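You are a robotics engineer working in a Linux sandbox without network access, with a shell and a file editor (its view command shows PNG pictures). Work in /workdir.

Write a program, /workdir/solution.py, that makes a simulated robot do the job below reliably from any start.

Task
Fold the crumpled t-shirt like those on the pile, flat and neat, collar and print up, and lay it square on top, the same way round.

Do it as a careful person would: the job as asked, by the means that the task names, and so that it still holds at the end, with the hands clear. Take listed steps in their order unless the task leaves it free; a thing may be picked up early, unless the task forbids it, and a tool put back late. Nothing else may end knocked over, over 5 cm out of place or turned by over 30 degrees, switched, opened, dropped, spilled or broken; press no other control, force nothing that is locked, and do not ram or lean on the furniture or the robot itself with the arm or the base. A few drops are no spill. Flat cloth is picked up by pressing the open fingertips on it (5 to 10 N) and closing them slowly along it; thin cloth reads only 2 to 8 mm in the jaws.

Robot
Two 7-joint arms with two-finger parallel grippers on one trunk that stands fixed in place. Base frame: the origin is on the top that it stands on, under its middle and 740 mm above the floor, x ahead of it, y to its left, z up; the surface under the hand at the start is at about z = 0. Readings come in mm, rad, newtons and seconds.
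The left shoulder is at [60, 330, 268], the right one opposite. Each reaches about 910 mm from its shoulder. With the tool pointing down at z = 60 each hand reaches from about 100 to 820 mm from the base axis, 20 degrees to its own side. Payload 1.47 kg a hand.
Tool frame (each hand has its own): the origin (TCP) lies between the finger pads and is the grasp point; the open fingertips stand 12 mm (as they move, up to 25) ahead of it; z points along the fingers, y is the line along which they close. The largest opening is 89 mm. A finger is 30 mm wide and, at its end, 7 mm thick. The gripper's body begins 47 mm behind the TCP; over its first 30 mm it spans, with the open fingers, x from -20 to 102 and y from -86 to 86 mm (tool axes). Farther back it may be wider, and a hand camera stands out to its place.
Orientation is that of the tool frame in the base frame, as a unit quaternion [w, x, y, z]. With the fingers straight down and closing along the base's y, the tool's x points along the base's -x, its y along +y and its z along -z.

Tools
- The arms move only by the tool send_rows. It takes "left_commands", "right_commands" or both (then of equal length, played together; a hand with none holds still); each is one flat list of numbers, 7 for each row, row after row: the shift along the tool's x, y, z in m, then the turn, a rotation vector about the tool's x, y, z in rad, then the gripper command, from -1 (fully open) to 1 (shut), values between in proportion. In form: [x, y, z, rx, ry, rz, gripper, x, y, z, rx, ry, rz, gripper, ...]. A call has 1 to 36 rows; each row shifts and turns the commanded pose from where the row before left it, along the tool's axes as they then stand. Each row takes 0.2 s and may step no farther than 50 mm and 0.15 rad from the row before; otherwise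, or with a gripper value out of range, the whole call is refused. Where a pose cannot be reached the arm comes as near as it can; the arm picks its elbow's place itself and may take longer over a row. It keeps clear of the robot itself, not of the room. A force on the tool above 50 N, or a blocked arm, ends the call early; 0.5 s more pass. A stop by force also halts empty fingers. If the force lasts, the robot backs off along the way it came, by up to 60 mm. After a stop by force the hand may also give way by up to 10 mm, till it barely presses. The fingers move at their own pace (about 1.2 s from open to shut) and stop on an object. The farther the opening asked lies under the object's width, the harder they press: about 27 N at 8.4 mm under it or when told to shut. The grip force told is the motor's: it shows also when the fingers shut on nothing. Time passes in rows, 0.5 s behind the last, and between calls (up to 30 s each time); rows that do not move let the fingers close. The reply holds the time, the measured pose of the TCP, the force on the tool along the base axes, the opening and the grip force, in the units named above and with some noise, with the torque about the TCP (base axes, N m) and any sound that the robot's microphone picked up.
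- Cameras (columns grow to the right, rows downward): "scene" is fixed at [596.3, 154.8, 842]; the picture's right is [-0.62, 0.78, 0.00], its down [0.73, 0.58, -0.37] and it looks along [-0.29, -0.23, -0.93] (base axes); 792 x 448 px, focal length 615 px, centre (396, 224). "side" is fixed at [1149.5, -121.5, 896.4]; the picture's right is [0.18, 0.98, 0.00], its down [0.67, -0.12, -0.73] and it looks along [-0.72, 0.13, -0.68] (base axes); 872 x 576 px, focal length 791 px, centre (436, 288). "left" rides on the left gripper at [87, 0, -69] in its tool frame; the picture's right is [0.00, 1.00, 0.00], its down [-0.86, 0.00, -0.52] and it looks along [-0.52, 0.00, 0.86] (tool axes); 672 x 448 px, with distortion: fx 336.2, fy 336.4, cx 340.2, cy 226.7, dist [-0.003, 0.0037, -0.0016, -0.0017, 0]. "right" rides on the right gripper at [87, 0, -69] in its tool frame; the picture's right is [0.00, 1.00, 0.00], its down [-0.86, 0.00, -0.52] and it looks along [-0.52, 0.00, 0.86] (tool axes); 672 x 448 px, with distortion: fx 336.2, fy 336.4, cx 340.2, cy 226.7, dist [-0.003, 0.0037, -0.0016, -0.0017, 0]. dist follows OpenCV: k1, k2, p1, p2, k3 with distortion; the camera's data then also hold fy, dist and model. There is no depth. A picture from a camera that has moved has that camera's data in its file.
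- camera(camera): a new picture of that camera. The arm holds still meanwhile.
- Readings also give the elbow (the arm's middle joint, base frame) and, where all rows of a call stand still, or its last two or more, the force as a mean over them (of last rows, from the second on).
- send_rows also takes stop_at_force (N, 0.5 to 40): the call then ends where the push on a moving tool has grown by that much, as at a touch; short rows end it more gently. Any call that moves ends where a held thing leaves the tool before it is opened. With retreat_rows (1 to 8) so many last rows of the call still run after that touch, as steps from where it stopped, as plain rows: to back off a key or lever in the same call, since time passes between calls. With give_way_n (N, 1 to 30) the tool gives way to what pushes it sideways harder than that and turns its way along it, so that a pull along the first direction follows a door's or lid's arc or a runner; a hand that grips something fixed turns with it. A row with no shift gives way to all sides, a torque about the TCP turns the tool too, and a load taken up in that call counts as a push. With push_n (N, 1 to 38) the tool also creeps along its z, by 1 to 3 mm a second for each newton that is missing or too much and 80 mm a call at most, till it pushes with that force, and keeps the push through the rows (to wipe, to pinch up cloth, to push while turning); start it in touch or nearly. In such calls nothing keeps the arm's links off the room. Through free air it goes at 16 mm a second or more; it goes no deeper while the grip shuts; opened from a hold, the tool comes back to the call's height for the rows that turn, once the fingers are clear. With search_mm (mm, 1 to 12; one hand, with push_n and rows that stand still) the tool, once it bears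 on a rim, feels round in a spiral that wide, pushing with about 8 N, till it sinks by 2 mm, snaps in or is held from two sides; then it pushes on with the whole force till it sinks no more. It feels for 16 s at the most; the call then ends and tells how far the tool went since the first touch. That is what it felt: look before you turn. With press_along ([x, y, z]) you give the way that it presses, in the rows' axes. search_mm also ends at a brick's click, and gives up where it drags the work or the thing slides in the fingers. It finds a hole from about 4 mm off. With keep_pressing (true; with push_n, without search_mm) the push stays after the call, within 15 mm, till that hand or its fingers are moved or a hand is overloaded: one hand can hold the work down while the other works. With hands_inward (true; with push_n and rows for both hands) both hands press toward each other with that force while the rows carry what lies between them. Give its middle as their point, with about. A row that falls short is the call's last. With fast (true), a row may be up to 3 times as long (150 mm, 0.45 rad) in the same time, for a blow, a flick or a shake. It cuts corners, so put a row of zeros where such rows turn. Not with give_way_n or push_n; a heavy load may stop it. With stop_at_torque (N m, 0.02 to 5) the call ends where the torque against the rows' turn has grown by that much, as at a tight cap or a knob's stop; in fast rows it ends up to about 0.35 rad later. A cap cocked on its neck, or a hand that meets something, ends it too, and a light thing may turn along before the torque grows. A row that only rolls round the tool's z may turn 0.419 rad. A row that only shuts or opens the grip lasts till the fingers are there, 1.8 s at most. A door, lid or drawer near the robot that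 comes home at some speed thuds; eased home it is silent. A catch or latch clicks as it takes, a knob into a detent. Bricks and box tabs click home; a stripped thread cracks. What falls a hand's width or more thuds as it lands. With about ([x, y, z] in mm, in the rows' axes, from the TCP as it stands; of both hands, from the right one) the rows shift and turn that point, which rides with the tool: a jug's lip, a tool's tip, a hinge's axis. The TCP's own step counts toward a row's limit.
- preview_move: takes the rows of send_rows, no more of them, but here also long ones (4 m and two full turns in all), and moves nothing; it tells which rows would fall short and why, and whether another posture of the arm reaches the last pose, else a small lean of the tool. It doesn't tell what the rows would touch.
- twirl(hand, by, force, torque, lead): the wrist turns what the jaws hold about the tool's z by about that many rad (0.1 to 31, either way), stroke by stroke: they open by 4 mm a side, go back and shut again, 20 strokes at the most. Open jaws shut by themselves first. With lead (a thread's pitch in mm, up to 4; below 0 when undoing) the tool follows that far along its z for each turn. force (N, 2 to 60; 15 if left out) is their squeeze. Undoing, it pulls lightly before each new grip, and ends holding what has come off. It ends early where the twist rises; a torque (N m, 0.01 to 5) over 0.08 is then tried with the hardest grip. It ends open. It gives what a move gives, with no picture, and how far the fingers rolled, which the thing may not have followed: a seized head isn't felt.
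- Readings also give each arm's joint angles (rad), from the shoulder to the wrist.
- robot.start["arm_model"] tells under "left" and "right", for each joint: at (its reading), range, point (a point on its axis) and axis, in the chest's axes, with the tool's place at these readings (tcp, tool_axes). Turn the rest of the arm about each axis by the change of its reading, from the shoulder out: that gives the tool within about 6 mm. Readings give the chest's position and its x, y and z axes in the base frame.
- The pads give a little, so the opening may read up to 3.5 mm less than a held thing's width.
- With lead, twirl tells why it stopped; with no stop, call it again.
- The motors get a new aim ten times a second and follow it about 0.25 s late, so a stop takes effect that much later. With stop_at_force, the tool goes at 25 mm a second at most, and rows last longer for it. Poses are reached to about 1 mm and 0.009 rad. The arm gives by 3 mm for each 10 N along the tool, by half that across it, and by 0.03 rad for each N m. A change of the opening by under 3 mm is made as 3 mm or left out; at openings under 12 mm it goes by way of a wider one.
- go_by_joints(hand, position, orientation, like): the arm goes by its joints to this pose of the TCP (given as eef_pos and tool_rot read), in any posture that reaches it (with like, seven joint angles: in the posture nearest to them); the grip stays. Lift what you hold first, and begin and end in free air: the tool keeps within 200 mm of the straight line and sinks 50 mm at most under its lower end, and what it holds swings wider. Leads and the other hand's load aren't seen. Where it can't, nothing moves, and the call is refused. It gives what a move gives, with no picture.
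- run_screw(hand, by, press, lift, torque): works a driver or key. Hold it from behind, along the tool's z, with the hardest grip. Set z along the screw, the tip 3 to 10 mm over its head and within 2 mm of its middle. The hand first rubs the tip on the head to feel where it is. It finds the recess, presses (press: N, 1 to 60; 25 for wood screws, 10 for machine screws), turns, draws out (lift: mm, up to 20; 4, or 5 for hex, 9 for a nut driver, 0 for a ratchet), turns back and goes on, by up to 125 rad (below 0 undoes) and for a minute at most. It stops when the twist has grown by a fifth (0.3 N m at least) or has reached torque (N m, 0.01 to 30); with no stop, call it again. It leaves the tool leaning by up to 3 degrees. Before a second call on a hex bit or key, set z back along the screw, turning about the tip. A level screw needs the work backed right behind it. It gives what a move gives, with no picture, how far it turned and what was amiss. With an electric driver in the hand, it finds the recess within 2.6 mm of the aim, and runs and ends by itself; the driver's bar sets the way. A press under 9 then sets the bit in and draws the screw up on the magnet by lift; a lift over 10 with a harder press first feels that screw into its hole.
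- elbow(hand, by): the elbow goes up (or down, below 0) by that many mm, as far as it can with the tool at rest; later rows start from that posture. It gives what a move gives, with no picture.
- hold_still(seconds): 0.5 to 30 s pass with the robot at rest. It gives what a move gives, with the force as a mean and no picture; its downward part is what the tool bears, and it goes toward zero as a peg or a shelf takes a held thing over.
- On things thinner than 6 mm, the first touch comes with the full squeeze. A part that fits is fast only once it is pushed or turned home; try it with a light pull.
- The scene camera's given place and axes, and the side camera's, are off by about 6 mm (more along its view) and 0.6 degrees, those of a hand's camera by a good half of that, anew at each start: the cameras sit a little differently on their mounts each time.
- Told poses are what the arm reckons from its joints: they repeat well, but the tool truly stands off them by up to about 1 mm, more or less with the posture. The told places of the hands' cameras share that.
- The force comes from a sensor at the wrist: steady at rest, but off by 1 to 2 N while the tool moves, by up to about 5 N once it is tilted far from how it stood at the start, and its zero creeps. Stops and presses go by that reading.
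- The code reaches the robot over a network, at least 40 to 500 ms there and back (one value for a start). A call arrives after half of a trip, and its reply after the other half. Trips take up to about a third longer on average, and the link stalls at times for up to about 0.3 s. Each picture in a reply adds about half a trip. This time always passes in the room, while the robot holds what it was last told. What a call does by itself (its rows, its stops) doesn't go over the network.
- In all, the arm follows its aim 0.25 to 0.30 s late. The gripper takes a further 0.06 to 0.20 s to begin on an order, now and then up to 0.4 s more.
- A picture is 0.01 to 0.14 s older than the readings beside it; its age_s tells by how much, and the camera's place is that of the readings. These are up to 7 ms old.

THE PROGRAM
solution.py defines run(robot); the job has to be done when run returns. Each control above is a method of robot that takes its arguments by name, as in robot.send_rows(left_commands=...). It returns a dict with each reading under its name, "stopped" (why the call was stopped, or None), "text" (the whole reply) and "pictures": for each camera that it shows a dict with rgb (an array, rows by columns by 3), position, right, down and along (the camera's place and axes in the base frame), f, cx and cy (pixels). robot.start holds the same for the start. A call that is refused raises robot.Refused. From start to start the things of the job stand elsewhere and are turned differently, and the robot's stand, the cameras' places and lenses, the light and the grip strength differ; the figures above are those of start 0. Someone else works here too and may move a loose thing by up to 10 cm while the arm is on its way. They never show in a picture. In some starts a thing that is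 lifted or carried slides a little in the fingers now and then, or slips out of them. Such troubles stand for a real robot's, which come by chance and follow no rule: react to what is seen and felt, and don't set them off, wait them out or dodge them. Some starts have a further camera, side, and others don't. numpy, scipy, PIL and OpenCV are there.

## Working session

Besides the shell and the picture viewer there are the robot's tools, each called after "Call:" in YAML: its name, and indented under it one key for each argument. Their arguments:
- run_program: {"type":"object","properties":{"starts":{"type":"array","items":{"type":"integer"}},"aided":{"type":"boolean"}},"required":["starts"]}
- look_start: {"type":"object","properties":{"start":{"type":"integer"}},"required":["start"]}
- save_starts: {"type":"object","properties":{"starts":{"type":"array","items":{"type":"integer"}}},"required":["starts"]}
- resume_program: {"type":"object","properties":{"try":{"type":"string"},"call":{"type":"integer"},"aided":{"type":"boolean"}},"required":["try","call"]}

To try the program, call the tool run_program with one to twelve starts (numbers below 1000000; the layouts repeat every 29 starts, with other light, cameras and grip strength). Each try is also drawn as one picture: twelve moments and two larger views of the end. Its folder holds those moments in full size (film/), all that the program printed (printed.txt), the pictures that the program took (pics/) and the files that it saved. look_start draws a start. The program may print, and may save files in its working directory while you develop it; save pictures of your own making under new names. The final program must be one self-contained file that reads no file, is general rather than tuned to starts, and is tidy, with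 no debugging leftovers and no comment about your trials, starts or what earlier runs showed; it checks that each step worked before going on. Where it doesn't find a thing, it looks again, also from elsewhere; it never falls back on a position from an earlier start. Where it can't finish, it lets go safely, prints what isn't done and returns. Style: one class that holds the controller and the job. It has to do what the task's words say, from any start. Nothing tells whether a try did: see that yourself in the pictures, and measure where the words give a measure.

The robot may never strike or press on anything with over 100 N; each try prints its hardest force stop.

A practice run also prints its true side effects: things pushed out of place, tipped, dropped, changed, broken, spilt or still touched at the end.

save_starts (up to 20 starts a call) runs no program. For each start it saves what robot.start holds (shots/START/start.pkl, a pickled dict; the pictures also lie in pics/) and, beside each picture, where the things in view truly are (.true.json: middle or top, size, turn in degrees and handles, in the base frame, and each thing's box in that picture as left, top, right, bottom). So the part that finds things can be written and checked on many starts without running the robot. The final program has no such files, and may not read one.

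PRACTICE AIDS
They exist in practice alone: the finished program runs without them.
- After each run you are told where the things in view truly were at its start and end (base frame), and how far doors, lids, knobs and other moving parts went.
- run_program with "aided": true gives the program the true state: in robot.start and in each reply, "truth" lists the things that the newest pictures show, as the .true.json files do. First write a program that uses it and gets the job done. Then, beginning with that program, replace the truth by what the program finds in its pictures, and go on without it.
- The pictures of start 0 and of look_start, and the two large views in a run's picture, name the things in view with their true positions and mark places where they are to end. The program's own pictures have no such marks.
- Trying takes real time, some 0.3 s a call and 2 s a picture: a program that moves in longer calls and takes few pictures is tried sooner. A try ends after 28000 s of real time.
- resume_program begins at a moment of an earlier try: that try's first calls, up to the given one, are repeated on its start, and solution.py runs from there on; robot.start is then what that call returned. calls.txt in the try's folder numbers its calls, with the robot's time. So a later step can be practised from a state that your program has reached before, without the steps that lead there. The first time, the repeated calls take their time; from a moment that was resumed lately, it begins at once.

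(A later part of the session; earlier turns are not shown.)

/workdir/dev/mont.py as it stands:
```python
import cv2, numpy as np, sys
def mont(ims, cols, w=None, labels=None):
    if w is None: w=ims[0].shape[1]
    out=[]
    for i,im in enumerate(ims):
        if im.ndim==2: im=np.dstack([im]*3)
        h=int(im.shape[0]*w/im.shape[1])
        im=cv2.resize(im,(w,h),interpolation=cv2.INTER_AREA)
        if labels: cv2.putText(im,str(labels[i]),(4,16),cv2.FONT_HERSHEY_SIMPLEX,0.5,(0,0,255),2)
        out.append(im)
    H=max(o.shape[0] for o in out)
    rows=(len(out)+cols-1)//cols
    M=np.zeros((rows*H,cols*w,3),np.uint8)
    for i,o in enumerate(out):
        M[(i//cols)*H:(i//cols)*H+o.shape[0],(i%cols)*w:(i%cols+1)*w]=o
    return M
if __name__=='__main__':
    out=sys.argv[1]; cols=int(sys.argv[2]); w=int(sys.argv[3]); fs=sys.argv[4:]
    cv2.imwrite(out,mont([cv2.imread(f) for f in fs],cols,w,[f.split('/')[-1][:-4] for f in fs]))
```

```bash
cd /workdir/w && sed -n 480,930p main.py
```

```text
        labels, count = ndimage.label(ndimage.binary_dilation(orange > 0.3, iterations=5))
        frames = []
        for label in range(1, count + 1):
            points, weights = places[labels == label], orange[labels == label]
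            centre = np.average(points, weights=weights)
            across = unit(azimuth(np.average((points - centre) ** 2, weights=weights)) / 2)
            ends = np.percentile(((points[weights > 0.3] - centre) / across).real, [1, 99])
            text = patch(18, 46, -60, 60, 4.0)
            sides = [self.shade("pale", centre + way * text, z).mean() for way in (1j * across, -1j * across)]
            if ends[1] - ends[0] > 125 and abs(sides[0] - sides[1]) > 0.08 and abs(centre - near) < radius:
                frames.append((centre + across * ends.mean(), 1j * across * np.sign(sides[0] - sides[1])))
        return sorted(frames, key=lambda frame: abs(frame[0] - near))

    def on_pile(self, places):
        """How far these places are inside the pile's outline."""
        inner = local(self.pile, places) - PILE_MIDDLE
        return np.minimum(PILE_LENGTH / 2 - abs(inner.real), PILE_WIDTH / 2 - abs(inner.imag))

    def find_pile(self, near, radius):
        """Find the print that has the outline of a folded shirt around it. Tells whether there was one."""
        inner = PILE_MIDDLE + patch(-150, 130, -115, 115, 10.0)
        outer = PILE_MIDDLE + np.r_[patch(-120, 120, -170, 170, 20.0)[:, [0, -1]].ravel(), patch(-210, -210, -120, 120, 20.0)[0]]
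        for frame in self.prints(near, radius, PILE_TOP):
            inside, outside = (self.cloth(world(frame, part), 0, PILE_TOP, True) for part in (inner, outer))
            if (inside < -0.5).mean() < 0.03 and (inside > 0.5).mean() > 0.5 and (outside < -0.5).mean() > 0.25:
                self.pile = frame
                return True
        return False

    def find_brink(self):
        """The table's far edge: the sharpest step from pale to dark beyond the pile's fold edge."""
        line = patch(100, 480, -900, 900, 4.0)[:, ::6]
        best = []
        for way in -self.pile[1] * unit(np.arange(-30, 31)):
            places = self.pile[0] + way * line
            pale, clear = self.shade("pale", places, 0), self.shade("clear", places, 0) > 0.9
            table = (self.cloth(places, pile=True) < 0) & clear
            step = np.clip(pale[:-4] - pale[4:], -0.2, 0.2) * table[:-4] * table[4:]
            score = ndimage.uniform_filter1d(step.sum(1), 3)
            best.append((score.max(), self.pile[0] + way * line[score.argmax() + 2, 0].real, way))
        score, *self.brink = max(best, key=lambda found: found[0])
        if score < 2:
            raise RuntimeError("the table's edge is not in sight")

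    # ------------------------------------------------------------------ choosing where to work

    def trespass(self, places):
        """How far these places are off the free part of the table."""
        posts = [(0j, 45)] + [(flat(self.shoulder[h]), 63) for h in HANDS]
        depth = local(self.brink, places).real
        back = min(local(self.brink, post).real for post, _ in posts) - 60
        aside = np.minimum(abs(np.imag(places)) - 440, 400 - np.real(places))
        return np.max([self.on_pile(places), depth, back - depth, aside] + [r - abs(places - post) for post, r in posts], 0)

    def effort(self, places, z):
        """How awkward it is for the hands to be at these places; a hand that has none waits in its berth."""
        cost, arms = 0.0, []
        for h in HANDS:
            base = flat(self.shoulder[h])
            place = np.asarray(places.get(h, self.berth(h)))
            arms.append(base + (place - base)[..., None] * np.linspace(0.3, 1, 5))
            if h in places:
                reach = abs(place - base)
                cost = cost + excess(reach - 690) + excess(235 + 0.08 * z - reach) + excess(150 - abs(arms[-1]).min(-1))
                cost = cost + 0.2 * (z < 200) * excess(local(self.brink, place).real + 60) + excess(100 + 0.12 * z - place.real)
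                cost = cost + excess(np.minimum(abs(place.imag) - 420, 430 - place.real)) * (z < 200)
        return cost + excess(210 - abs(arms[0][..., None] - arms[1][..., None, :]).min((-1, -2)))

    def plan(self, cloth, moments, then):
        """The cost and the frame of the best site for a drape.

        cloth: (local place, weight) of what is to lie on the free table. moments: (hands' local places, z) on the
        way. then: the hands' local places for the next pinch, as alternatives."""
        def cost(frame):
            def at(places):
                return {h: world(frame, place) for h, place in places.items()}
            room = sum(weight * excess(self.trespass(world(frame, place)) + 35) for place, weight in cloth)
            way = sum(self.effort(at(places), z) for places, z in moments) / len(moments)
            return room + 2 * way + np.min([self.effort(at(places), 0) for places in then], 0) + 0.02 * abs(frame[0] - here)

        here = self.pair()[0]
        origins, ways = patch(60, 780, -420, 420, 30.0), unit(np.arange(0, 360, 10))
        for _ in range(2):
            origins, ways = (grid.ravel() for grid in np.meshgrid(origins, ways))
            costs = cost((origins, ways))
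            frame = origins[costs.argmin()], ways[costs.argmin()]
            origins, ways = frame[0] + patch(-30, 30, -30, 30, 6.0), frame[1] * unit(np.arange(-10, 11, 2))
        return costs.min(), frame

    @staticmethod
    def moments(holds, way, path):
        """The hands' local places and heights along a path of (offset along way from the holds, z)."""
        return [({h: place + way * offset for h, place in holds.items()}, z) for offset, z in path]

    @staticmethod
    def drape_path(hang, drag, floor=0.0):
        """The path on which hanging cloth of this length comes to lie straight behind the hands."""
        return [(-hang - drag - 10, floor + hang + 35), (30 - 0.6 * (hang + drag), floor + 0.6 * hang), (-35, floor + 70)]

    # ------------------------------------------------------------------ draping

    def hoist(self, z, shift=0j):
        middle, angle, span = self.pair()
        self.carry([(middle + shift, angle, span, z, 0j)], slack=60)

    def landing(self, hand, place, floor, back):
        """The height and the lean with which a hand sets its hold down, pointing back along the cloth if it can."""
        leans = back * P["back"] * np.array([1, 0.5, 0])
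        floor = max(floor, PILE_TOP * (self.on_pile(place) > -40))
        states = self.reachable(hand, stance(place, floor, self.state(hand)[3], leans))
        depths = self.depth(states, 34)
        k = np.argmin(3 * self.strain(hand, states) + depths - abs(leans))
        return floor + P["low"] + depths[k], leans[k]

    def drape(self, frame, holds, way, path, span, floor=None, step=40.0, gaze=0.0):
        """Bring the hanging shirt over the start of the path and run along it.

        With a floor, the holds are set down on it. With gaze, the hands end tilted so far back along the cloth."""
        middle, line = (holds["left"] + holds["right"]) / 2, holds["left"] - holds["right"]
        angle = 90 + wrap(azimuth(frame[1] * line) - 90)
        ways = [(world(frame, middle + way * offset), angle, span, z, 0j) for offset, z in path]
        here, facing, _ = self.pair()
        self.carry([(here + (ways[0][0] - here) * 0.25, facing + (angle - facing) * 0.25, span, path[0][1], 0j), ways[0]], rest=2, slack=60)
        ways[-1] = (*ways[-1][:4], -frame[1] * way * gaze)
        if floor is not None:
            z, lean = map(np.array, zip(*(self.landing(h, world(frame, holds[h]), floor, -frame[1] * way) for h in HANDS)))
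            ways[-1] = (*ways[-1][:2], (span + abs(line)) / 2, np.maximum(ways[-1][3], z + 20), lean)
            ways.append((world(frame, middle), angle, abs(line), z, lean))
        self.carry(ways[1:], step=step, slack=60)

    # ------------------------------------------------------------------ the job

    def survey(self):
        """Find the pile and the table's edge."""
        for h in HANDS:
            self.unwind(h)
        self.view()
        for elsewhere in (None, 450 + 400j, 650 + 100j, 500 - 350j):
            if elsewhere is not None:
                self.look(elsewhere, z=520)
            if self.find_pile(450 + 0j, 750):
                self.find_brink()
                return
        raise RuntimeError("the pile is not in sight")

    def take_heap(self):
        """Take the shirt where it lies thickest, and tell with which hand."""
        places = patch(0, 900, -700, 700, 4.0)
        for elsewhere in (None, 420, 420 - 250j, 420 + 250j):
            if elsewhere is not None:
                self.look(elsewhere)
            inside = ndimage.distance_transform_edt(self.cloth(places, 40) > 0.3)
            if inside.max() > 10:
                break
        else:
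            raise RuntimeError("the shirt is not in sight")
        place = places.flat[inside.argmax()]
        hand = "left" if self.effort({"left": place}, 0) < self.effort({"right": place}, 0) + 20 else "right"
        self.grip[hand] = 58
        self.move({hand: [self.upright(hand, place, z) for z in (180, 45)],
                   other(hand): [self.upright(other(hand), self.berth(other(hand)), 470, 31)]})
        self.fingers([hand], [0])
        if not self.holds(hand):
            self.pinch({hand: place}, self.bearing(hand, place), opening=58, thickness=25)
        return hand

    def take_lowest(self, holder, hang):
        """Let the shirt hang, trail its lowest tip on the table and pinch that with the other hand."""
        free = other(holder)
        path = self.moments({holder: 0j}, 1, [(-30, hang + 50), (180, hang - 160), (400, hang - 400)])
        cloth = [(place + side, 1) for place in (-20, 80, 180) for side in (70j, -70j)] + [(300, 0.1)]
        _, frame = self.plan(cloth, path, [{holder: 400, free: 60}])
        here, waiting = self.state(holder), self.state(free)
        way = [self.upright(holder, world(frame, places[holder]), z) for places, z in path]
        self.move({holder: [stance(flat(here), max(here[2], z), here[3]) for z in (60, 380)] + way[:1],
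                   free: [waiting + stance(0j, 60, 0), self.upright(free, self.berth(free), 470, 31)]}, rest=3, slack=60)
        self.move({holder: way[1:]}, slack=60)
        self.look(world(frame, 120), [free], 370)
        place, ridge = self.corner(self.outline(world(frame, 100), 330), -frame[1])
        self.pinch({free: place}, ridge)

    def spread(self):
        """Raise both holds, draw them apart and tell how far they go."""
        half = 0.5j * np.clip(norm(self.tip("left") - self.tip("right")) - 30, 340, 560)
        self.move({h: [self.state(h) * [1, 1, 0, 1, 0, 0] + stance(0j, max(self.tip(h)[2], 180), 0),
                       self.upright(h, 420 + side, 560)] for h, side in zip(HANDS, (half, -half))}, slack=60)
        return self.stretch(730, 3.0)

    def trail(self, span, holder, zone):
        """Drape the lowest part of the hanging shirt, let go with one hand and look at that part.

        zone: local places that have to lie on the free table, with the holder on their imaginary side. Tells the
        frame, whose real axis is the way that the hands went, and the direction to the holder's side."""
        free, top = other(holder), 590 if span < SIDE_SPAN else 530
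        path = [(-top, top), (-270, 270)]
        sites = []
        for side in (1j, -1j):
            holds, spots = {holder: side * span / 2, free: -side * span / 2}, [z.real + side * z.imag for z in zone]
            then = [{holder: 0.3 * span * side - 230, free: spots[0]}]
            if len(zone) > 4:
                then = [{holder: spots[0], free: spots[-1]}]
            sites.append((*self.plan([(spot, 1) for spot in spots], self.moments(holds, 1, path), then), holds, side))
        _, frame, holds, side = min(sites, key=lambda site: site[0])
        self.drape(frame, holds, 1, path, span - 12)
        ends = {h: world(frame, 0.3 * span * np.sign(place.imag) * 1j - 220) for h, place in holds.items()}
        ends = {h: end - self.brink[1] * max(local(self.brink, end).real + 120, 0) for h, end in ends.items()}
        self.move({h: [stance(end, 110, self.state(h)[3])] for h, end in ends.items()}, slack=80)
        self.release([free], opening=60)
        self.look(world(frame, side * np.mean(np.imag(zone)) - 400), [free])
        return frame, side * frame[1]

    def take_corners(self, corners, **options):
        """Pinch two corners, with whichever hands reach them more easily."""
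        order = min((corners, corners[::-1]), key=lambda pair: self.effort({h: c[0] for h, c in zip(HANDS, pair)}, 0))
        self.pinch(*({h: corner[k] for h, corner in zip(HANDS, order)} for k in (0, 1)))

    def open_out(self):
        """Go from tip to tip until the hands hold the two corners of the hem, and tell their span.

        The span tells what is held. Below a diagonal hangs a sleeve. Below both sleeves hangs the hem. Below a
        side hangs, under each hand, the fellow of the corner that it holds."""
        holder = next((h for h in HANDS if self.holds(h)), None)
        hang = 750 if holder else 560
        free = holder or self.take_heap()
        holder = other(free)
        self.take_lowest(free, hang)
        self.fingers([free], [70])
        self.take_lowest(holder, 750)
        longest = HEM_SPAN - 15
        for attempt in range(7):
            span = self.spread()
            if HEM_SPAN - 85 < span < longest:
                return span
            if attempt > 1:
                holder, free = free, holder
            if span < SIDE_SPAN:
                zone = [line + 1j * (span / 2 - aside) for line in (-440, -350) for aside in (10, 110)]
            elif span < SLEEVE_SPAN and attempt:
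                zone = [-490 + 230j, -490 + 80j, -400 + 110j, -400 - 110j, -490 - 80j, -490 - 230j]
            else:
                zone = [line + aside for line in (-450, -350) for aside in (130j, -130j)]
            frame, side = self.trail(span, holder, zone)
            points = self.outline(world(frame, -420), 400)
            tip = self.corner(points, -frame[1])
            corners = [self.corner(points, way - frame[1]) for way in (side, -side)]
            hem = corners[0][0] - corners[1][0]
            outward = -1j * hem / abs(hem) * (side / frame[1]).imag
            longest = HEM_SPAN + 15
            if (span < SLEEVE_SPAN and 375 < abs(hem) < 465 and abs(azimuth(hem / side)) < 15
                    and ((corners[0][0] - points) / outward).real.max() < 45):
                self.release([holder], opening=60)
                self.take_corners(corners)
            elif span < SIDE_SPAN:
                self.pinch({free: corners[0][0]}, corners[0][1])
            else:
                self.pinch({free: tip[0]}, tip[1])
                longest = HEM_SPAN - 15
        raise RuntimeError("the corners of the hem are not found")

    def change_hands(self):
        """Set the corners of the hem down one behind the other, and take each with the other hand."""
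        path = [(-250, 690), (-230, 270), (-30, 70)]
        cloth = [(line + side, weight) for line, weight in ((0, 1), (-60, 0.3)) for side in (170j, -170j)] + [(-250, 0.03)]
        sites = []
        for side in (170j, -170j):
            holds = {"left": side, "right": -side}
            sites.append((*self.plan(cloth, self.moments(holds, 1, path + [(0, 20)]), [{"left": -side, "right": side}]), holds))
        _, frame, holds = min(sites, key=lambda site: site[0])
        self.drape(frame, holds, 1, path, 340, floor=0)
        self.release(HANDS, -frame[1])
        self.look(frame[0])
        points = self.outline(frame[0], 330)
        corners = {}
        for h in HANDS:
            near = points[abs(points - world(frame, holds[other(h)])) < 110]
            if len(near) < 100:
                raise RuntimeError("a corner of the hem is not in sight")
            corners[h] = self.corner(near, frame[1] * unit(azimuth(170 + holds[other(h)])))
        self.pinch(*({h: corner[k] for h, corner in corners.items()} for k in (0, 1)))

    def share(self, frame, ends):
        """Give two local places to the hands, whichever way is easier."""
        return min((dict(zip(HANDS, order)) for order in (ends, ends[::-1])),
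                   key=lambda holds: self.effort({h: world(frame, place) for h, place in holds.items()}, 0))

    def lay_out(self):
        """Lay the shirt out from its hem with the print up; the hem's end is let down in pleats."""
        span = self.open_out()
        hang, end = COLLAR - HEM - 25, FOLD - 50 - P["run"]
        path = [(end - COLLAR - 35, hang + 35), (end - 10, hang - 200), (end + 100, hang - 295), (end + 220, hang - 410)]
        holds = {"left": end + 215j, "right": end - 215j}
        cloth = [(place, weight) for side in (1j, -1j) for place, weight in (
            (SHOULDER + 150 * side, 0.02), (50 + 280 * side, 0.02), (20 + 90 * side, 0.3), (FOLD + 80 * side, 0.5),
            (FOLD + SIDE * side, 1), (end + SIDE * side, 0.3))]
        _, frame = self.plan(cloth, self.moments(holds, -1, path + [(0, 30)]), [{"left": FOLD + 220j, "right": FOLD - 220j}])
        for changed in (False, True):
            self.drape(frame, holds, -1, path[:-1], span - 10, gaze=48)
            self.view()
            prints = [found for found in self.prints(frame[0], 190, 6) if abs(found[0] - self.pile[0]) > 60]
            if prints or changed:
                break
            self.change_hands()
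            span = self.spread()
        if not prints or abs(azimuth(prints[0][1] / frame[1])) > 25:
            raise RuntimeError("the shirt doesn't come to lie with its print up")
        self.carry([(world(frame, end - offset), self.pair()[1], span - 15, z, 0j) for offset, z in (path[-1], (0, 32))], slack=60)
        self.release(HANDS, opening=50)
        self.shirt = frame

    def find_shirt(self, z):
        """Look for the print where the shirt was laid, and from elsewhere if it isn't there."""
        for aside in (0, -120):
            self.look(world(self.shirt, 20) + aside)
            self.find_pile(self.pile[0], 130)
            frames = [frame for frame in self.prints(self.shirt[0], 160, z) if abs(frame[0] - self.pile[0]) > 150]
            if frames:
                return frames[0]
        raise RuntimeError("the print is not in sight")

    @staticmethod
    def crease_ends(side):
        return [FOLD + 18 + CREASE * side, SHOULDER - P["tuck_in"] + CREASE * side]

    def halve(self):
        """Pinch both side seams at the fold, and drape the shirt with the hem half under the chest."""
        frame = self.find_shirt(6)
        frame = frame[0], unit(azimuth(frame[1] + self.shirt[1]))
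        widths = [self.edge(frame, FOLD, side, SIDE, band=14) for side in (1j, -1j)]
        if not 400 < sum(widths) < 520:
            raise RuntimeError("the shirt doesn't lie flat")
        ends = self.share(frame, [FOLD + side * (width - 18) for side, width in zip((1j, -1j), widths)])
        lip = P["halve_w"] / 2
        holds = {h: FOLD + lip + 220j * np.sign(place.imag) for h, place in ends.items()}
        path = self.drape_path(COLLAR - FOLD - lip, 30)
        cloth = [(place, weight) for side in (1j, -1j) for place, weight in (
            (SHOULDER + CREASE * side, 0.3), (40 + CREASE * side, 0.3), (FOLD + CREASE * side, 1), (FOLD + SIDE * side, 0.2),
            (50 + 300 * side, 0.02), (COLLAR, 0.1), (40, 0.5), (FOLD, 0.5))]
        creases = [dict(zip(HANDS, self.crease_ends(side)[::order])) for side in (1j, -1j) for order in (1, -1)]
        _, site = self.plan(cloth, self.moments(holds, -1, path + [(0, 20)]), creases)
        self.pinch({h: world(frame, place) for h, place in ends.items()}, azimuth(frame[1]) + 90,
                   {h: world(site, place) for h, place in holds.items()}, opening=P["halve_w"])
        self.hoist(200)
        self.drape(site, holds, -1, path, self.stretch(510, P["halve_pull"]) - 5, floor=0)
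        self.release(HANDS, -site[1])
        self.shirt = site

    def squared(self, frame, reach, height):
        """The print's frame squared with the fold edge, and where that edge lies in it."""
        distance, turn, _ = self.border(frame, 0j, -1, -FOLD, np.linspace(-reach, reach, 9), height=height)
        if abs(azimuth(turn)) > 12 or abs(distance + FOLD) > 35:
            raise RuntimeError("the fold doesn't lie square under the print")
        return (frame[0], frame[1] * turn), -distance

    @staticmethod
    def fold_ends(fold, right, left):
        """Where the hands take the folded shirt, whose sides lie so far to the right and the left of the print."""
        end = fold + P["stack_end"]
        return {"left": end - 1j * (right - P["stack_in"]), "right": end + 1j * (left - P["stack_in"])}

    def tuck(self):
        """Hang the halved shirt from one crease, lay the far side down first and the rest back over it."""
        frame, fold = self.squared(self.find_shirt(10), 170, 10)
        lip = P["tuck_w"] / 2 - 3
        hang, turn_z = SLEEVE + CREASE - lip, P["turn_z"]
        far = lip - 2 * CREASE + 8
        path = [(far + hang - turn_z + 25, hang + 35), (far + 60, turn_z + 95), (far - 25, turn_z + 20), (far, turn_z),
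                (far + 45, turn_z - 35), (-35, 70)]
        cloth = [(end + side * 150, 1) for end in (FOLD, 40, COLLAR) for side in (1j, 0, -1j)]
        then = [self.fold_ends(FOLD, PILE_WIDTH / 2, PILE_WIDTH / 2)]
        sites = []
        for side in (1j, -1j):
            shoulder = self.edge(frame, CREASE * side, 1, SHOULDER, height=10)
            ends = [fold + 18 + CREASE * side, min(shoulder, SHOULDER + 10) - P["tuck_in"] + CREASE * side]
            for order in (1, -1):
                places = dict(zip(HANDS, world(frame, np.array(ends[::order]))))
                holds = {h: end - side * (lip + 4) for h, end in zip(HANDS, ends[::order])}
                cost, site = self.plan(cloth, self.moments(holds, side, path + [(0, 20)]), then)
                cost += 2 * self.effort(places, 0) + sum(excess(self.trespass(place) + 40) for place in places.values())
                sites.append((cost, site, side, places, holds))
        _, site, side, places, holds = min(sites, key=lambda option: option[0])
        self.pinch(places, azimuth(frame[1]), {h: world(site, place) for h, place in holds.items()},
                   opening=P["tuck_w"], force=P["tuck_f"], thickness=12)
        self.hoist(200, -frame[1] * side * 70)
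        span = self.stretch(abs(places["left"] - places["right"]) * 1.1, P["tuck_pull"]) - 4
        self.drape(site, holds, side, path, span, floor=8, step=30)
        self.release(HANDS, site[1] * side)
        self.shirt = site

    def stack(self):
        """Carry the folded shirt by its fold edge and drape it on the pile."""
        frame, fold = self.squared(self.find_shirt(18), 90, 16)
        left, right = (self.border(frame, 0j, side, CREASE, np.linspace(-80, 120, 6) * -side.imag, height=16)[0] for side in (1j, -1j))
        collar = max(self.edge(frame, 72 * side, 1, COLLAR, band=4, height=10) for side in (1j, -1j))
        self.size = (fold, collar, left, right)
        self.look(world(self.pile, PILE_MIDDLE), ["left"])
        if not self.find_pile(self.pile[0], 160):
            self.survey()
        site = world(self.pile, PILE_MIDDLE - complex(fold + collar, left - right) / 2), self.pile[1]
        holds = self.fold_ends(fold, right, left)
        goals = {h: world(site, place) for h, place in holds.items()}
        ridge = dict.fromkeys(HANDS, azimuth(frame[1]) + (90 if P["stack_ridge"] == "along" else 0))
        if P["stack_ridge"] == "natural":
            ridge = {h: self.bearing(h, goals[h]) + azimuth(frame[1] / site[1]) for h in HANDS}
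        self.pinch({h: world(frame, place) for h, place in holds.items()}, ridge, goals,
                   opening=P["stack_w"], force=P["stack_f"], thickness=22)
        self.hoist(200, frame[1] * 100)
        path = self.drape_path(collar - fold - P["stack_end"], P["stack_drag"], PILE_TOP)
        self.drape(site, holds, -1, path, abs(holds["left"] - holds["right"]) * P["stack_pull"], floor=PILE_TOP + 8, step=30)
        self.release(HANDS, -site[1])
        self.shirt = site

    def inspect(self):
        self.look(world(self.pile, PILE_MIDDLE))

    def let_go(self):
        """Lower what is held onto the table and open the hands."""
        hands = [h for h in HANDS if self.holds(h)]
        self.grip.update({h: OPEN for h in HANDS if h not in hands})

    def work(self):
        self.survey()
        while self.now["clock"] < PATIENCE:
            try:
                for step in (self.lay_out, self.halve, self.tuck, self.stack, self.inspect):
                    step()
                return
            except RuntimeError as trouble:
                print("Starting over:", trouble)
                self.recover()

    def recover(self):
        held = [h for h in HANDS if self.holds(h)][:1]
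        free = [h for h in HANDS if h not in held]
        self.grip.update(dict.fromkeys(free, OPEN))
        self.fingers(free, [OPEN])
        self.move({h: [self.state(h) + stance(0j, max(200 - self.tip(h)[2], 0), 0)] for h in HANDS}, slack=200)
        for h in HANDS:
            if self.wound(h):
                self.unwind(h)
        if not held:
            self.look(400 + 0j)


def run(robot):
    ShirtFolder(robot).work()
```

```bash
cd /workdir/w && cat dev.py var.py build.sh mk.sh; ls /workdir /workdir/dev /workdir/w; cat /workdir/dev/layouts.json | head -c 3000
```

```text
# ======================= development wrapper =======================
import time, traceback, functools, os
MOCK = "MOCK" in os.environ


def R(x):
    if isinstance(x, dict): return {k[0] if k in HANDS else k: R(v) for k, v in x.items()}
    if isinstance(x, (list, tuple)): return [R(v) for v in x]
    if isinstance(x, np.ndarray): return R(x.tolist())
    if isinstance(x, complex): return f"{azimuth(x):.1f}deg" if abs(abs(x) - 1) < 1e-6 else (round(x.real), round(x.imag))
    if isinstance(x, float): return round(float(x), 1)
    return x


class Dev(ShirtFolder):
    def __init__(self, robot):
        super().__init__(robot)
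        self.file, self.t0, self.calls, self.stage, self.top = open("log.txt", "a"), time.time(), 0, "", None
        self.has_side = "side" in robot.start["pictures"] or getattr(robot, "has_side", False)

    def log(self, *a):
        print(f"[{self.calls}] t={self.now['clock']:.0f} w={time.time()-self.t0:.0f}", *a, file=self.file, flush=True)

    def call(self, name, **kw):
        if self.now["clock"] > P.get("limit", 1e9): raise TimeoutError("dev limit")
        try:
            reply = super().call(name, **kw)
        finally:
            self.calls += 1
        if name != "camera":
            self.log("    ", name[:4], (reply["stopped"] or "")[:70], *[f"|{h[0]} {np.round(self.state(h)).astype(int).tolist()} w={self.width(h)} F={reply[h+'_ft_force']} q={np.round(reply[h+'_joint angles'],1).tolist()}" for h in HANDS])
            for line in reply.get("text", "").split("\n"):
                if any(k in line for k in ("reach", "sound", "short", "slip")): self.log("    !", line[:300])
        for t in reply.get("truth", []):
            if "work" in t["name"] and name == "camera":
                self.log("   truth", np.round(t["own_corners"]).astype(int).tolist(), np.round(t["neck"]).astype(int).tolist(), {k: v for k, v in t.items() if k not in ("own_corners", "neck", "name", "box")})
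        return reply

    def snap(self, tag):
        if self.has_side and not MOCK and P.get("snaps", True):
            try: self.call("camera", camera="side"); self.log("SIDE", self.stage, tag)
            except RuntimeError: self.has_side = False

    def view(self, hands=HANDS):
        super().view(hands)
        G = patch(-50, 1000, -650, 750, 2.0)[::-1, ::-1]
        top, best = np.zeros(G.shape + (3,), np.float32), np.full(G.shape, 1e9)
        z = {"stack": 16, "inspect": 55}.get(self.stage, 6)
        for h, v in zip(hands, self.views):
            u, w, _ = self.project(v, solid(G, z)); u, w = u.astype("f"), w.astype("f")
            rgb = cv2.remap(v["rgb"].astype("f") / self.white[h], u, w, cv2.INTER_LINEAR)
            d = abs(G - flat(v["position"])) + 1e4 * (cv2.remap(v["clear"], u, w, cv2.INTER_NEAREST) < 0.5) + 1e5 * (rgb.max(2) == 0)
            rgb[d > 1e4] *= 0.6
            top[d < best], best = rgb[d < best], np.minimum(d, best)
        self.top = np.clip(np.maximum(top[..., ::-1], 0) ** 0.8 * 235, 0, 255).astype(np.uint8).copy()
        self.name = f"v{self.calls:03d}_{self.stage}.jpg"
        if self.pile: self.line(world(self.pile, PILE_MIDDLE + np.array([180 + 140j, 180 - 140j, -180 - 140j, -180 + 140j, 180 + 140j])), (0, 200, 0))
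        if self.brink: self.line(world(self.brink, np.array([-1500j, 1500j])), (0, 200, 200))
        self.mark([])

    @staticmethod
    def px(p): return int(round((750 - p.imag) / 2)), int(round((1000 - p.real) / 2))

    def line(self, pts, colour):
        for a, b in zip(pts[:-1], pts[1:]): cv2.line(self.top, self.px(a), self.px(b), colour, 1)

    def mark(self, points, colour=(0, 0, 255)):
        if self.top is not None:
            for p in points: cv2.circle(self.top, self.px(p), 2, colour, -1)
            cv2.imwrite(self.name, self.top, [cv2.IMWRITE_JPEG_QUALITY, 92])

    def pinch(self, places, *a, **k):
        self.log("PINCH", R(places), R(a), R(k)); self.mark(places.values())
        super().pinch(places, *a, **k)
        if MOCK: self.log("   HELD", {h: np.round(self.robot.cloth.uv[p[0]]).astype(int).tolist() for h, p in self.robot.cloth.pins.items()})

    def move(self, paths, *a, **k):
        if len(paths) == 2:
            t = self.tracks(paths, 47.0); gap = self.clearance(t["left"], t["right"]).min()
            if gap < 20: self.log("GAP", round(gap))
        super().move(paths, *a, **k)

    def squared(self, frame, *a):
        try: result = super().squared(frame, *a)
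        except RuntimeError as e:
            self.log("IGNORED", e); result = frame, FOLD
        self.log("   SQUARED", R(result))
        return result

    def carry(self, ways, **k):
        super().carry(ways, **k)
        if k.get("rest"): self.snap("hang")

    def release(self, hands, *a, **k):
        if self.stage in ("tuck", "stack"): self.snap("laid")
        super().release(hands, *a, **k)


def traced(name):
    def method(self, *a, **k):
        result = getattr(super(Dev, self), name)(*a, **k)
        self.log("  ", name.upper(), R(result))
        return result
    setattr(Dev, name, method)


def staged(name):
    def method(self, *a, **k):
        outer, self.stage = self.stage, name; self.log("=====", name)
        if MOCK: self.robot.single = name not in ("tuck", "stack")
        try:
            result = getattr(ShirtFolder, name)(self, *a, **k)
        except RuntimeError as e:
            self.log("FAILED", e); self.snap("failed")
            raise
        if name in ("open_out", "change_hands"): self.stage = outer
        if name == "stack": self.log("SIZE", R(self.size))
        if name == "inspect": self.snap("end")
        return result
    setattr(Dev, name, method)


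for _n in ("prints", "border", "corner", "stretch", "find_pile"): traced(_n)
for _n in ("survey", "open_out", "change_hands", "lay_out", "halve", "tuck", "stack", "inspect", "recover"): staged(_n)
_plan = ShirtFolder.plan
def _logged_plan(self, *a):
    r = _plan(self, *a); self.log("   PLAN", R(r))
    import pickle
    self.__dict__.setdefault("plans", []).append((self.stage, self.pile, self.brink, *a, r)); pickle.dump(self.plans, open("plans.pkl", "wb"))
    return r
Dev.plan = _logged_plan


def run(robot):
    x = Dev(robot)
    key = round(robot.start["pictures"]["scene"]["position"][0]) if "scene" in robot.start["pictures"] else 0
    P.update(VARIANTS.get(key, {}))
    x.log("variant", key, P)
    print("variant", VARIANTS.get(key, {}))
    try:
        MAIN(x)
    except Exception:
        x.log(traceback.format_exc()); print(traceback.format_exc())
    print("clock", x.now["clock"], "stage", x.stage, R(getattr(x, "size", None)))

KEY = {0: 596, 1: 342, 2: 458, 3: 722, 4: 419, 5: 586, 6: 533, 7: 372, 8: 610, 9: 188, 10: 456, 11: 441, 12: 319, 13: 218, 14: 593, 16: 520, 17: 663, 18: 165, 19: 469,
       20: 470, 21: 573, 22: 616, 23: 557, 24: 414, 25: 647, 26: 623, 27: 608, 28: 532, 29: 558, 42: 549, 46: 556, 52: 590, 58: 655, 81: 572}
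VARIANTS = {}
def vary(starts, **k):
    for n in starts: VARIANTS.setdefault(KEY[n], {}).update(k)
vary((0, 17, 2, 21, 6, 10), close=3.3)
vary((13, 17, 14, 21, 8, 10), inset=34)
vary((13, 2, 5, 19), stack_ridge="across", stack_w=70, stack_end=38, stack_in=30, tuck_w=72)
vary((17, 21, 8, 10), stack_w=84, stack_in=48, back=15)
P["limit"] = 340
PATIENCE = 230
MAIN = lambda x: x.work()
#!/bin/bash
cd /workdir/w; python3 - <<'P'
m=open('main.py').read(); m=m[:m.rindex('def run(robot)')]
open('../solution.py','w').write(m+open('dev.py').read()+open('var.py').read())
P
#!/bin/bash
cd /workdir/w; ./build.sh
echo "$@" | tr ' ' '\n' | OMP_NUM_THREADS=1 OPENBLAS_NUM_THREADS=1 xargs -P 2 -I{} sh -c 'python3 mock.py ../solution.py {} 2>&1 | grep -v "^variant" | tr "\n" " " | cut -c1-700; echo'
/workdir:
dev
pics
runs
shots
solution.py
start0
w

/workdir/dev:
base.py
e1.py
e2.py
e3.py
geo.py
kin.py
layouts.json
m.png
m_scene.png
m_side.png
m_top.png
mont.py
ortho.py
show.py
sides.py
t1.py
t2.py
t3.py
top.txt

/workdir/w:
a.txt
b.txt
build.sh
core.py
dev.py
exp1.py
m.png
main.py
main_v1.py
mk.sh
mock
mock.py
var.py
{"0": {"ang": 0, "edge": 744.0, "pile": [494.0, 420.0], "yaw": 92.0, "heap": [550.0, 38.0]}, "1": {"ang": 45, "edge": 350.0, "pile": [483.0, 410.0], "yaw": 35.0, "heap": [224.0, 40.0]}, "2": {"ang": 45, "edge": 602.0, "pile": [717.0, 341.0], "yaw": 56.0, "heap": [558.0, -30.0]}, "3": {"ang": 45, "edge": 552.0, "pile": [699.0, 350.0], "yaw": 28.0, "heap": [491.0, 13.0]}, "4": {"ang": 45, "edge": 494.0, "pile": [600.0, 359.0], "yaw": 49.0, "heap": [417.0, -45.0]}, "5": {"ang": 45, "edge": 546.0, "pile": [603.0, 247.0], "yaw": 42.0, "heap": [479.0, -3.0]}, "6": {"ang": 45, "edge": 450.0, "pile": [628.0, 328.0], "yaw": 39.0, "heap": [401.0, 161.0]}, "7": {"ang": 45, "edge": 396.0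, "pile": [573.0, 362.0], "yaw": 46.0, "heap": [309.0, 87.0]}, "8": {"ang": 45, "edge": 550.0, "pile": [637.0, 283.0], "yaw": 31.0, "heap": [414.0, -42.0]}, "9": {"ang": 45, "edge": 546.0, "pile": [740, 360], "yaw": 57, "heap": [482.0, 129.0]}, "10": {"ang": 45, "edge": 450.0, "pile": [578.0, 318.0], "yaw": 61.0, "heap": [337.0, 7.0]}, "11": {"ang": 45, "edge": 448.0, "pile": [674.0, 444.0], "yaw": 50.0, "heap": [490.0, 159.0]}, "12": {"ang": 45, "edge": 398.0, "pile": [560.0, 492.0], "yaw": 58.0, "heap": [372.0, 159.0]}, "13": {"ang": 0, "edge": 710.0, "pile": [414.0, 477.0], "yaw": 76.0, "heap": [485.0, 84.0]}, "14": {"ang": 45, "edge": 598.0, "pile": [668.0, 319.0], "yaw": 42.0, "heap": [474.0, -108.0]}, "15": {"ang": 45, "edge": 500.0, "pile": [674.0, 364.0], "yaw": 40.0, "heap": [439.0, 32.0]}, "16": {"ang": 45, "edge": 500.0, "pile": [728, 356], "yaw": 44, "heap": [516.0, 56.0]}, "17": {"ang": 0, "edge": 746.0, "pile": [492.0, 332.0], "yaw": 94.0, "heap": [554.0, 35.0]}, "18": {"ang": 90, "edge": 446.0, "pile": [636.0, -207.0], "yaw": 7.0, "heap": [178.0, -164.0]}, "19": {"ang": 45, "edge": 446.0, "pile": [453.0, 282.0], "yaw": 45.0, "heap": [268.0, -35.0]}, "20": {"ang": 45, "edge": 394.0, "pile": [416.0, 274.0], "yaw": 48.0, "heap": [248.0, -7.0]}, "21": {"ang": 45, "edge": 598.0, "pile": [608.0, 197.0], "yaw": 54.0, "heap": [458.0, -142.0]}, "22": {"ang": 45, "edge": 448.0, "pile": [652.0, 377.0], "yaw": 52.0, "heap": [431.0, 83.0]}, "23": {"ang": 0, "edge": 752.0, "pile": [479.0, 420.0], "yaw": 77.0, "heap": [535.0, -49.0]}, "24": {"ang": 45, "edge": 596.0, "pile": [626.0, 220.0], "yaw": 45.0, "heap": [490.0, -72.0]}, "25": {"ang": 0, "edge": 758.0, "pile": [493.0, 323.0], "yaw": 81.0, "heap": [546.0, -119.0]}, "26": {"ang": 0, "edge": 746.0, "pile": [401.0, 357.0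], "yaw": 82.0, "heap": [550.0, -45.0]}, "27": {"ang": 45, "edge": 548.0, "pile": [725, 379], "yaw": 64, "heap": [550.0, 91.0]}, "28": {"ang": 45, "edge": 596.0, "pile": [640, 315], "yaw": 40, "heap": [439.0, -20.0]}}
```

```bash
cd /workdir; ls runs | tail -30; ls runs/015_start0 runs/015_start0/pics | head -120; cat dev/show.py; cat /tmp/h.py
```

```text
011_start25
011_start27
011_start8
011_start9
012_start0
012_start13
012_start14
012_start17
012_start2
012_start21
012_start23
012_start24
012_start25
012_start5
012_start6
012_start7
013_start8
014_start10
015_start0
015_start10
015_start13
015_start14
015_start17
015_start19
015_start2
015_start21
015_start23
015_start5
015_start6
015_start8
runs/015_start0:
calls.txt
film
film.png
log.txt
pics
plans.pkl
printed.txt
solution.py
v004_survey.jpg
v010_open_out.jpg
v017_open_out.jpg
v029_open_out.jpg
v040_lay_out.jpg
v046_halve.jpg
v058_tuck.jpg
v071_stack.jpg
v073_stack.jpg
v087_inspect.jpg

runs/015_start0/pics:
000_left.json
000_left.png
000_right.json
000_right.png
000_scene.json
000_scene.png
000_side.json
000_side.png
004_left.json
004_left.png
005_right.json
005_right.png
014_right.json
014_right.png
024_left.json
024_left.png
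033_side.json
033_side.png
041_left.json
041_left.png
052_side.json
052_side.png
055_left.json
055_left.png
056_right.json
056_right.png
062_left.json
062_left.png
063_right.json
063_right.png
071_side.json
071_side.png
077_left.json
077_left.png
078_right.json
078_right.png
086_side.json
086_side.png
089_side.json
089_side.png
093_left.json
093_left.png
094_right.json
094_right.png
097_left.json
097_left.png
103_side.json
103_side.png
106_side.json
106_side.png
113_left.json
113_left.png
114_right.json
114_right.png
115_side.json
115_side.png
import sys,re,glob,cv2,os
sys.path.insert(0,'/workdir/dev')
from mont import mont
# show.py out cols width kind(v|s|b) filter runs...
out,cols,w,kind,flt=sys.argv[1],int(sys.argv[2]),int(sys.argv[3]),sys.argv[4],sys.argv[5]
ims=[];labs=[]
for run in sys.argv[6:]:
    d=f'/workdir/runs/{run}'; items=[]
    tags=[(int(l[1:l.index(']')]),l.split('SIDE ')[1].strip()) for l in open(d+'/log.txt') if ' SIDE ' in l]
    fs=sorted(glob.glob(d+'/pics/*_side.png'))[-len(tags):] if tags else []
    if kind in 'sb': items+=[(k,t,f) for (k,t),f in zip(tags,fs)]
    if kind in 'vb': items+=[(int(os.path.basename(f)[1:4]),'v '+os.path.basename(f)[5:-4],f) for f in glob.glob(d+'/v*.jpg')]
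    for k,t,f in sorted(items):
        if re.search(flt,t):
            im=cv2.imread(f); ims.append(cv2.resize(im,(700,int(700*im.shape[0]/im.shape[1])))); labs.append(f"{run.split('start')[1]}:{k} {t}")
cv2.imwrite(out,mont(ims,cols,w,labs))
import glob,re,json,sys,numpy as np
N=['H0','H1','S2','S3','N']
for f in sorted(glob.glob(f'runs/{sys.argv[1]}_*/log.txt'),key=lambda f:int(f.split('start')[1].split('/')[0])):
    if len(sys.argv)>2 and f.split('start')[1].split('/')[0] not in sys.argv[2:]: continue
    L=open(f).read().split('\n'); print(f); tips={}; w={}; T=None; stage=''
    for i,l in enumerate(L):
        m=re.findall(r'\|(\w) \[(-?\d+), (-?\d+), (-?\d+).*?\] w=([\d.]+)',l)
        for h,x,y,z,ww in m: tips[h]=np.array([int(x),int(y),int(z)]); w[h]=float(ww)
        if ' truth ' in l:
            c=json.loads(l[l.index('[['):l.index(']]')+2]); n=json.loads(l[l.index(']]')+3:l.index('{')]); T=np.array(c+[n])
        def near(p,flat=False):
            d=np.linalg.norm((T-p)[:,:2 if flat else 3],axis=1); k=np.argsort(d); return f'{N[k[0]]}:{d[k[0]]:.0f}/{N[k[1]]}:{d[k[1]]:.0f}'
        head=l.split(' w=')[0]
        if '=====' in l: stage=l.split()[-1]
        if 'PINCH' in l and stage not in ('halve','tuck','stack'):
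            print('  ',head,'pinch',*[f"{h} {x},{y} {near(np.array([int(x),int(y),0]))}" for h,x,y in re.findall(r"'(\w)': \((-?\d+), (-?\d+)\)",l.split('}')[0])])
        if 'SIDE' in l and 'hang' in l and stage not in ('halve','tuck','stack'): print('  ',head,'  HANG',*[f'{h} {near(tips[h])} w={w[h]}' for h in 'lr'],'span %.0f'%np.linalg.norm(tips['l']-tips['r']),'z',*T[:,2])
        if 'FAILED' in l and 'FAILED' not in ''.join(L[i-3:i]) or '====' in l and 'lay_out' not in l and 'survey' not in l: print('  ',l[:110])
        if 'PRINTS' in l and stage in ('open_out','change_hands'): print('  ',head,l[l.index('PRINTS'):][:100])
```

View /workdir/start0/pics/000_side.png

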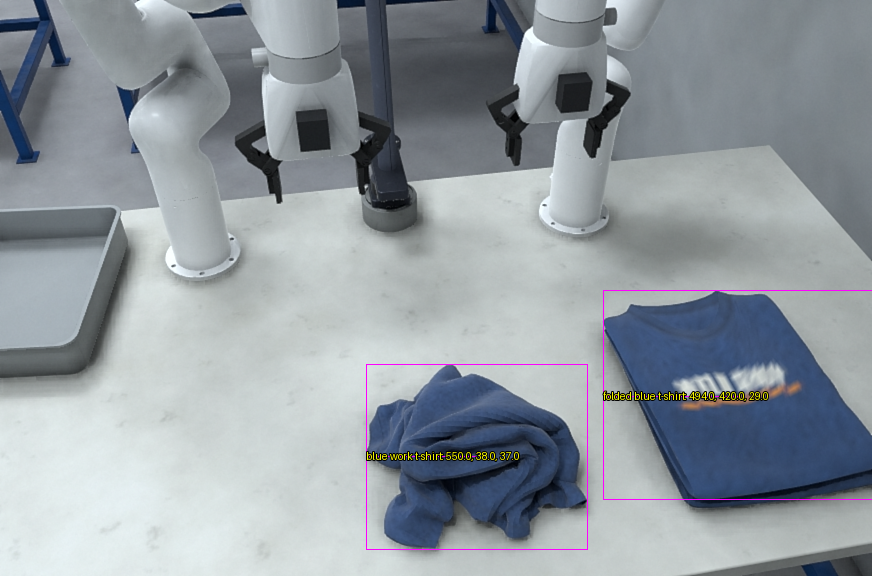

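```bash
cd /workdir; python3 dev/show.py /tmp/a.png 4 460 b . 015_start0; python3 /tmp/h.py 015 0 23 14 2
```

```text
runs/015_start0/log.txt
   [4] t=8 w=14 ===== open_out
   [10] t=28 pinch r 585,-42 S2:12/N:51
   [17] t=54 pinch l 693,-56 H0:33/S3:36
   [23] t=78   HANG l S3:30/N:340 w=3.5 r S2:20/N:314 w=6.1 span 620 z 31 42 513 532 428
   [31] t=95 pinch l 628,251 H0:18/S3:368 r 728,-144 H1:34/S2:350
   [37] t=118   HANG l H0:17/H1:366 w=3.5 r H1:44/H0:393 w=1.6 span 393 z 711 668 145 150 45
   [40] t=122 PRINTS [[(519, -104), '14.2deg']]
   [43] t=130 w=2147 ===== halve
   [55] t=162 w=2473 ===== tuck
   [68] t=198 w=2957 ===== stack
   [82] t=236 w=3623 ===== inspect
runs/015_start2/log.txt
   [4] t=8 w=14 ===== open_out
   [10] t=28 pinch r 293,-100 S3:17/H0:33
   [17] t=56 pinch l 187,-43 H1:32/S2:116
   [23] t=78   HANG l H1:21/H0:341 w=5.6 r S3:11/N:334 w=3.6 span 655 z 276 512 89 518 223
   [29] t=89 pinch l 601,195 S2:38/H0:208
   [35] t=117   HANG l S2:32/N:333 w=4.3 r S3:9/N:358 w=3.6 span 630 z 55 28 529 525 391
   [43] t=135 pinch l 392,406 H1:25/S2:359 r 258,32 H0:13/S3:276
   [49] t=166   HANG l H1:20/H0:416 w=1.5 r H0:13/H1:419 w=4.1 span 421 z 701 715 165 195 64
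   [52] t=171 PRINTS []
   [52] t=171 w=2851 ===== change_hands
   [54] t=177   HANG l H1:18/H0:334 w=1.5 r H0:15/H1:340 w=3.2 span 341 z 681 703 144 190 51
   [60] t=192 pinch l 179,92 H0:32/S3:136 r 493,170 H1:34/S2:227
   [66] t=216   HANG l H0:30/H1:309 w=5.2 r H1:28/H0:305 w=4.3 span 308 z 706 716 197 217 111
   [69] t=221 PRINTS [[(518, 150), '-15.2deg']]
   [72] t=230 w=3701 ===== halve
   [75] t=234 w=3729 FAILED the shirt doesn't lie flat
   [76] t=234 w=3731 ===== recover
runs/015_start14/log.txt
   [4] t=7 w=14 ===== open_out
   [10] t=26 pinch r 461,18 S2:34/N:123
   [17] t=48 pinch l 532,46 H0:42/S3:101
   [23] t=69   HANG l H0:42/H1:396 w=5.2 r S2:35/N:334 w=6.0 span 665 z 554 246 512 83 216
   [29] t=79 pinch l 537,164 S3:36/H1:130
   [35] t=99   HANG l S3:36/N:335 w=3.6 r S2:35/N:350 w=5.6 span 612 z 44 81 533 532 376
   [43] t=114 pinch l 383,373 H0:40/S3:322 r 300,-12 H1:29/S2:230
   [49] t=140   HANG l H0:46/H1:389 w=4.1 r H1:47/H0:384 w=2.8 span 392 z 734 654 187 201 81
   [52] t=144 PRINTS [[(482, -85), '17.0deg']]
   [55] t=151 w=2511 ===== halve
   [67] t=183 w=3007 ===== tuck
   [80] t=222 w=3573 ===== stack
   [94] t=260 w=3984 ===== inspect
runs/015_start23/log.txt
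   [4] t=7 w=15 ===== open_out
   [10] t=26 pinch r 251,-99 S2:30/H1:54
   [17] t=55 pinch l 225,-1 H0:40/S3:122
   [23] t=75   HANG l H0:43/H1:404 w=4.0 r S2:23/N:333 w=4.3 span 717 z 517 257 509 106 231
   [29] t=84 pinch l 596,199 S3:20/H1:122
   [35] t=110   HANG l S3:21/N:355 w=3.2 r S2:23/N:347 w=4.3 span 641 z 23 46 508 543 390
   [43] t=123 pinch l 693,207 H0:22/S3:222 r 685,-196 H1:42/S2:306
   [49] t=145   HANG l H0:23/H1:384 w=5.2 r H1:38/H0:415 w=2.9 span 417 z 714 710 161 178 65
   [52] t=149 PRINTS [[(520, -79), '13.2deg']]
   [55] t=156 w=2474 ===== halve
   [67] t=186 w=2842 ===== tuck
   [80] t=219 w=3307 ===== stack
   [94] t=251 w=3845 ===== inspect
```

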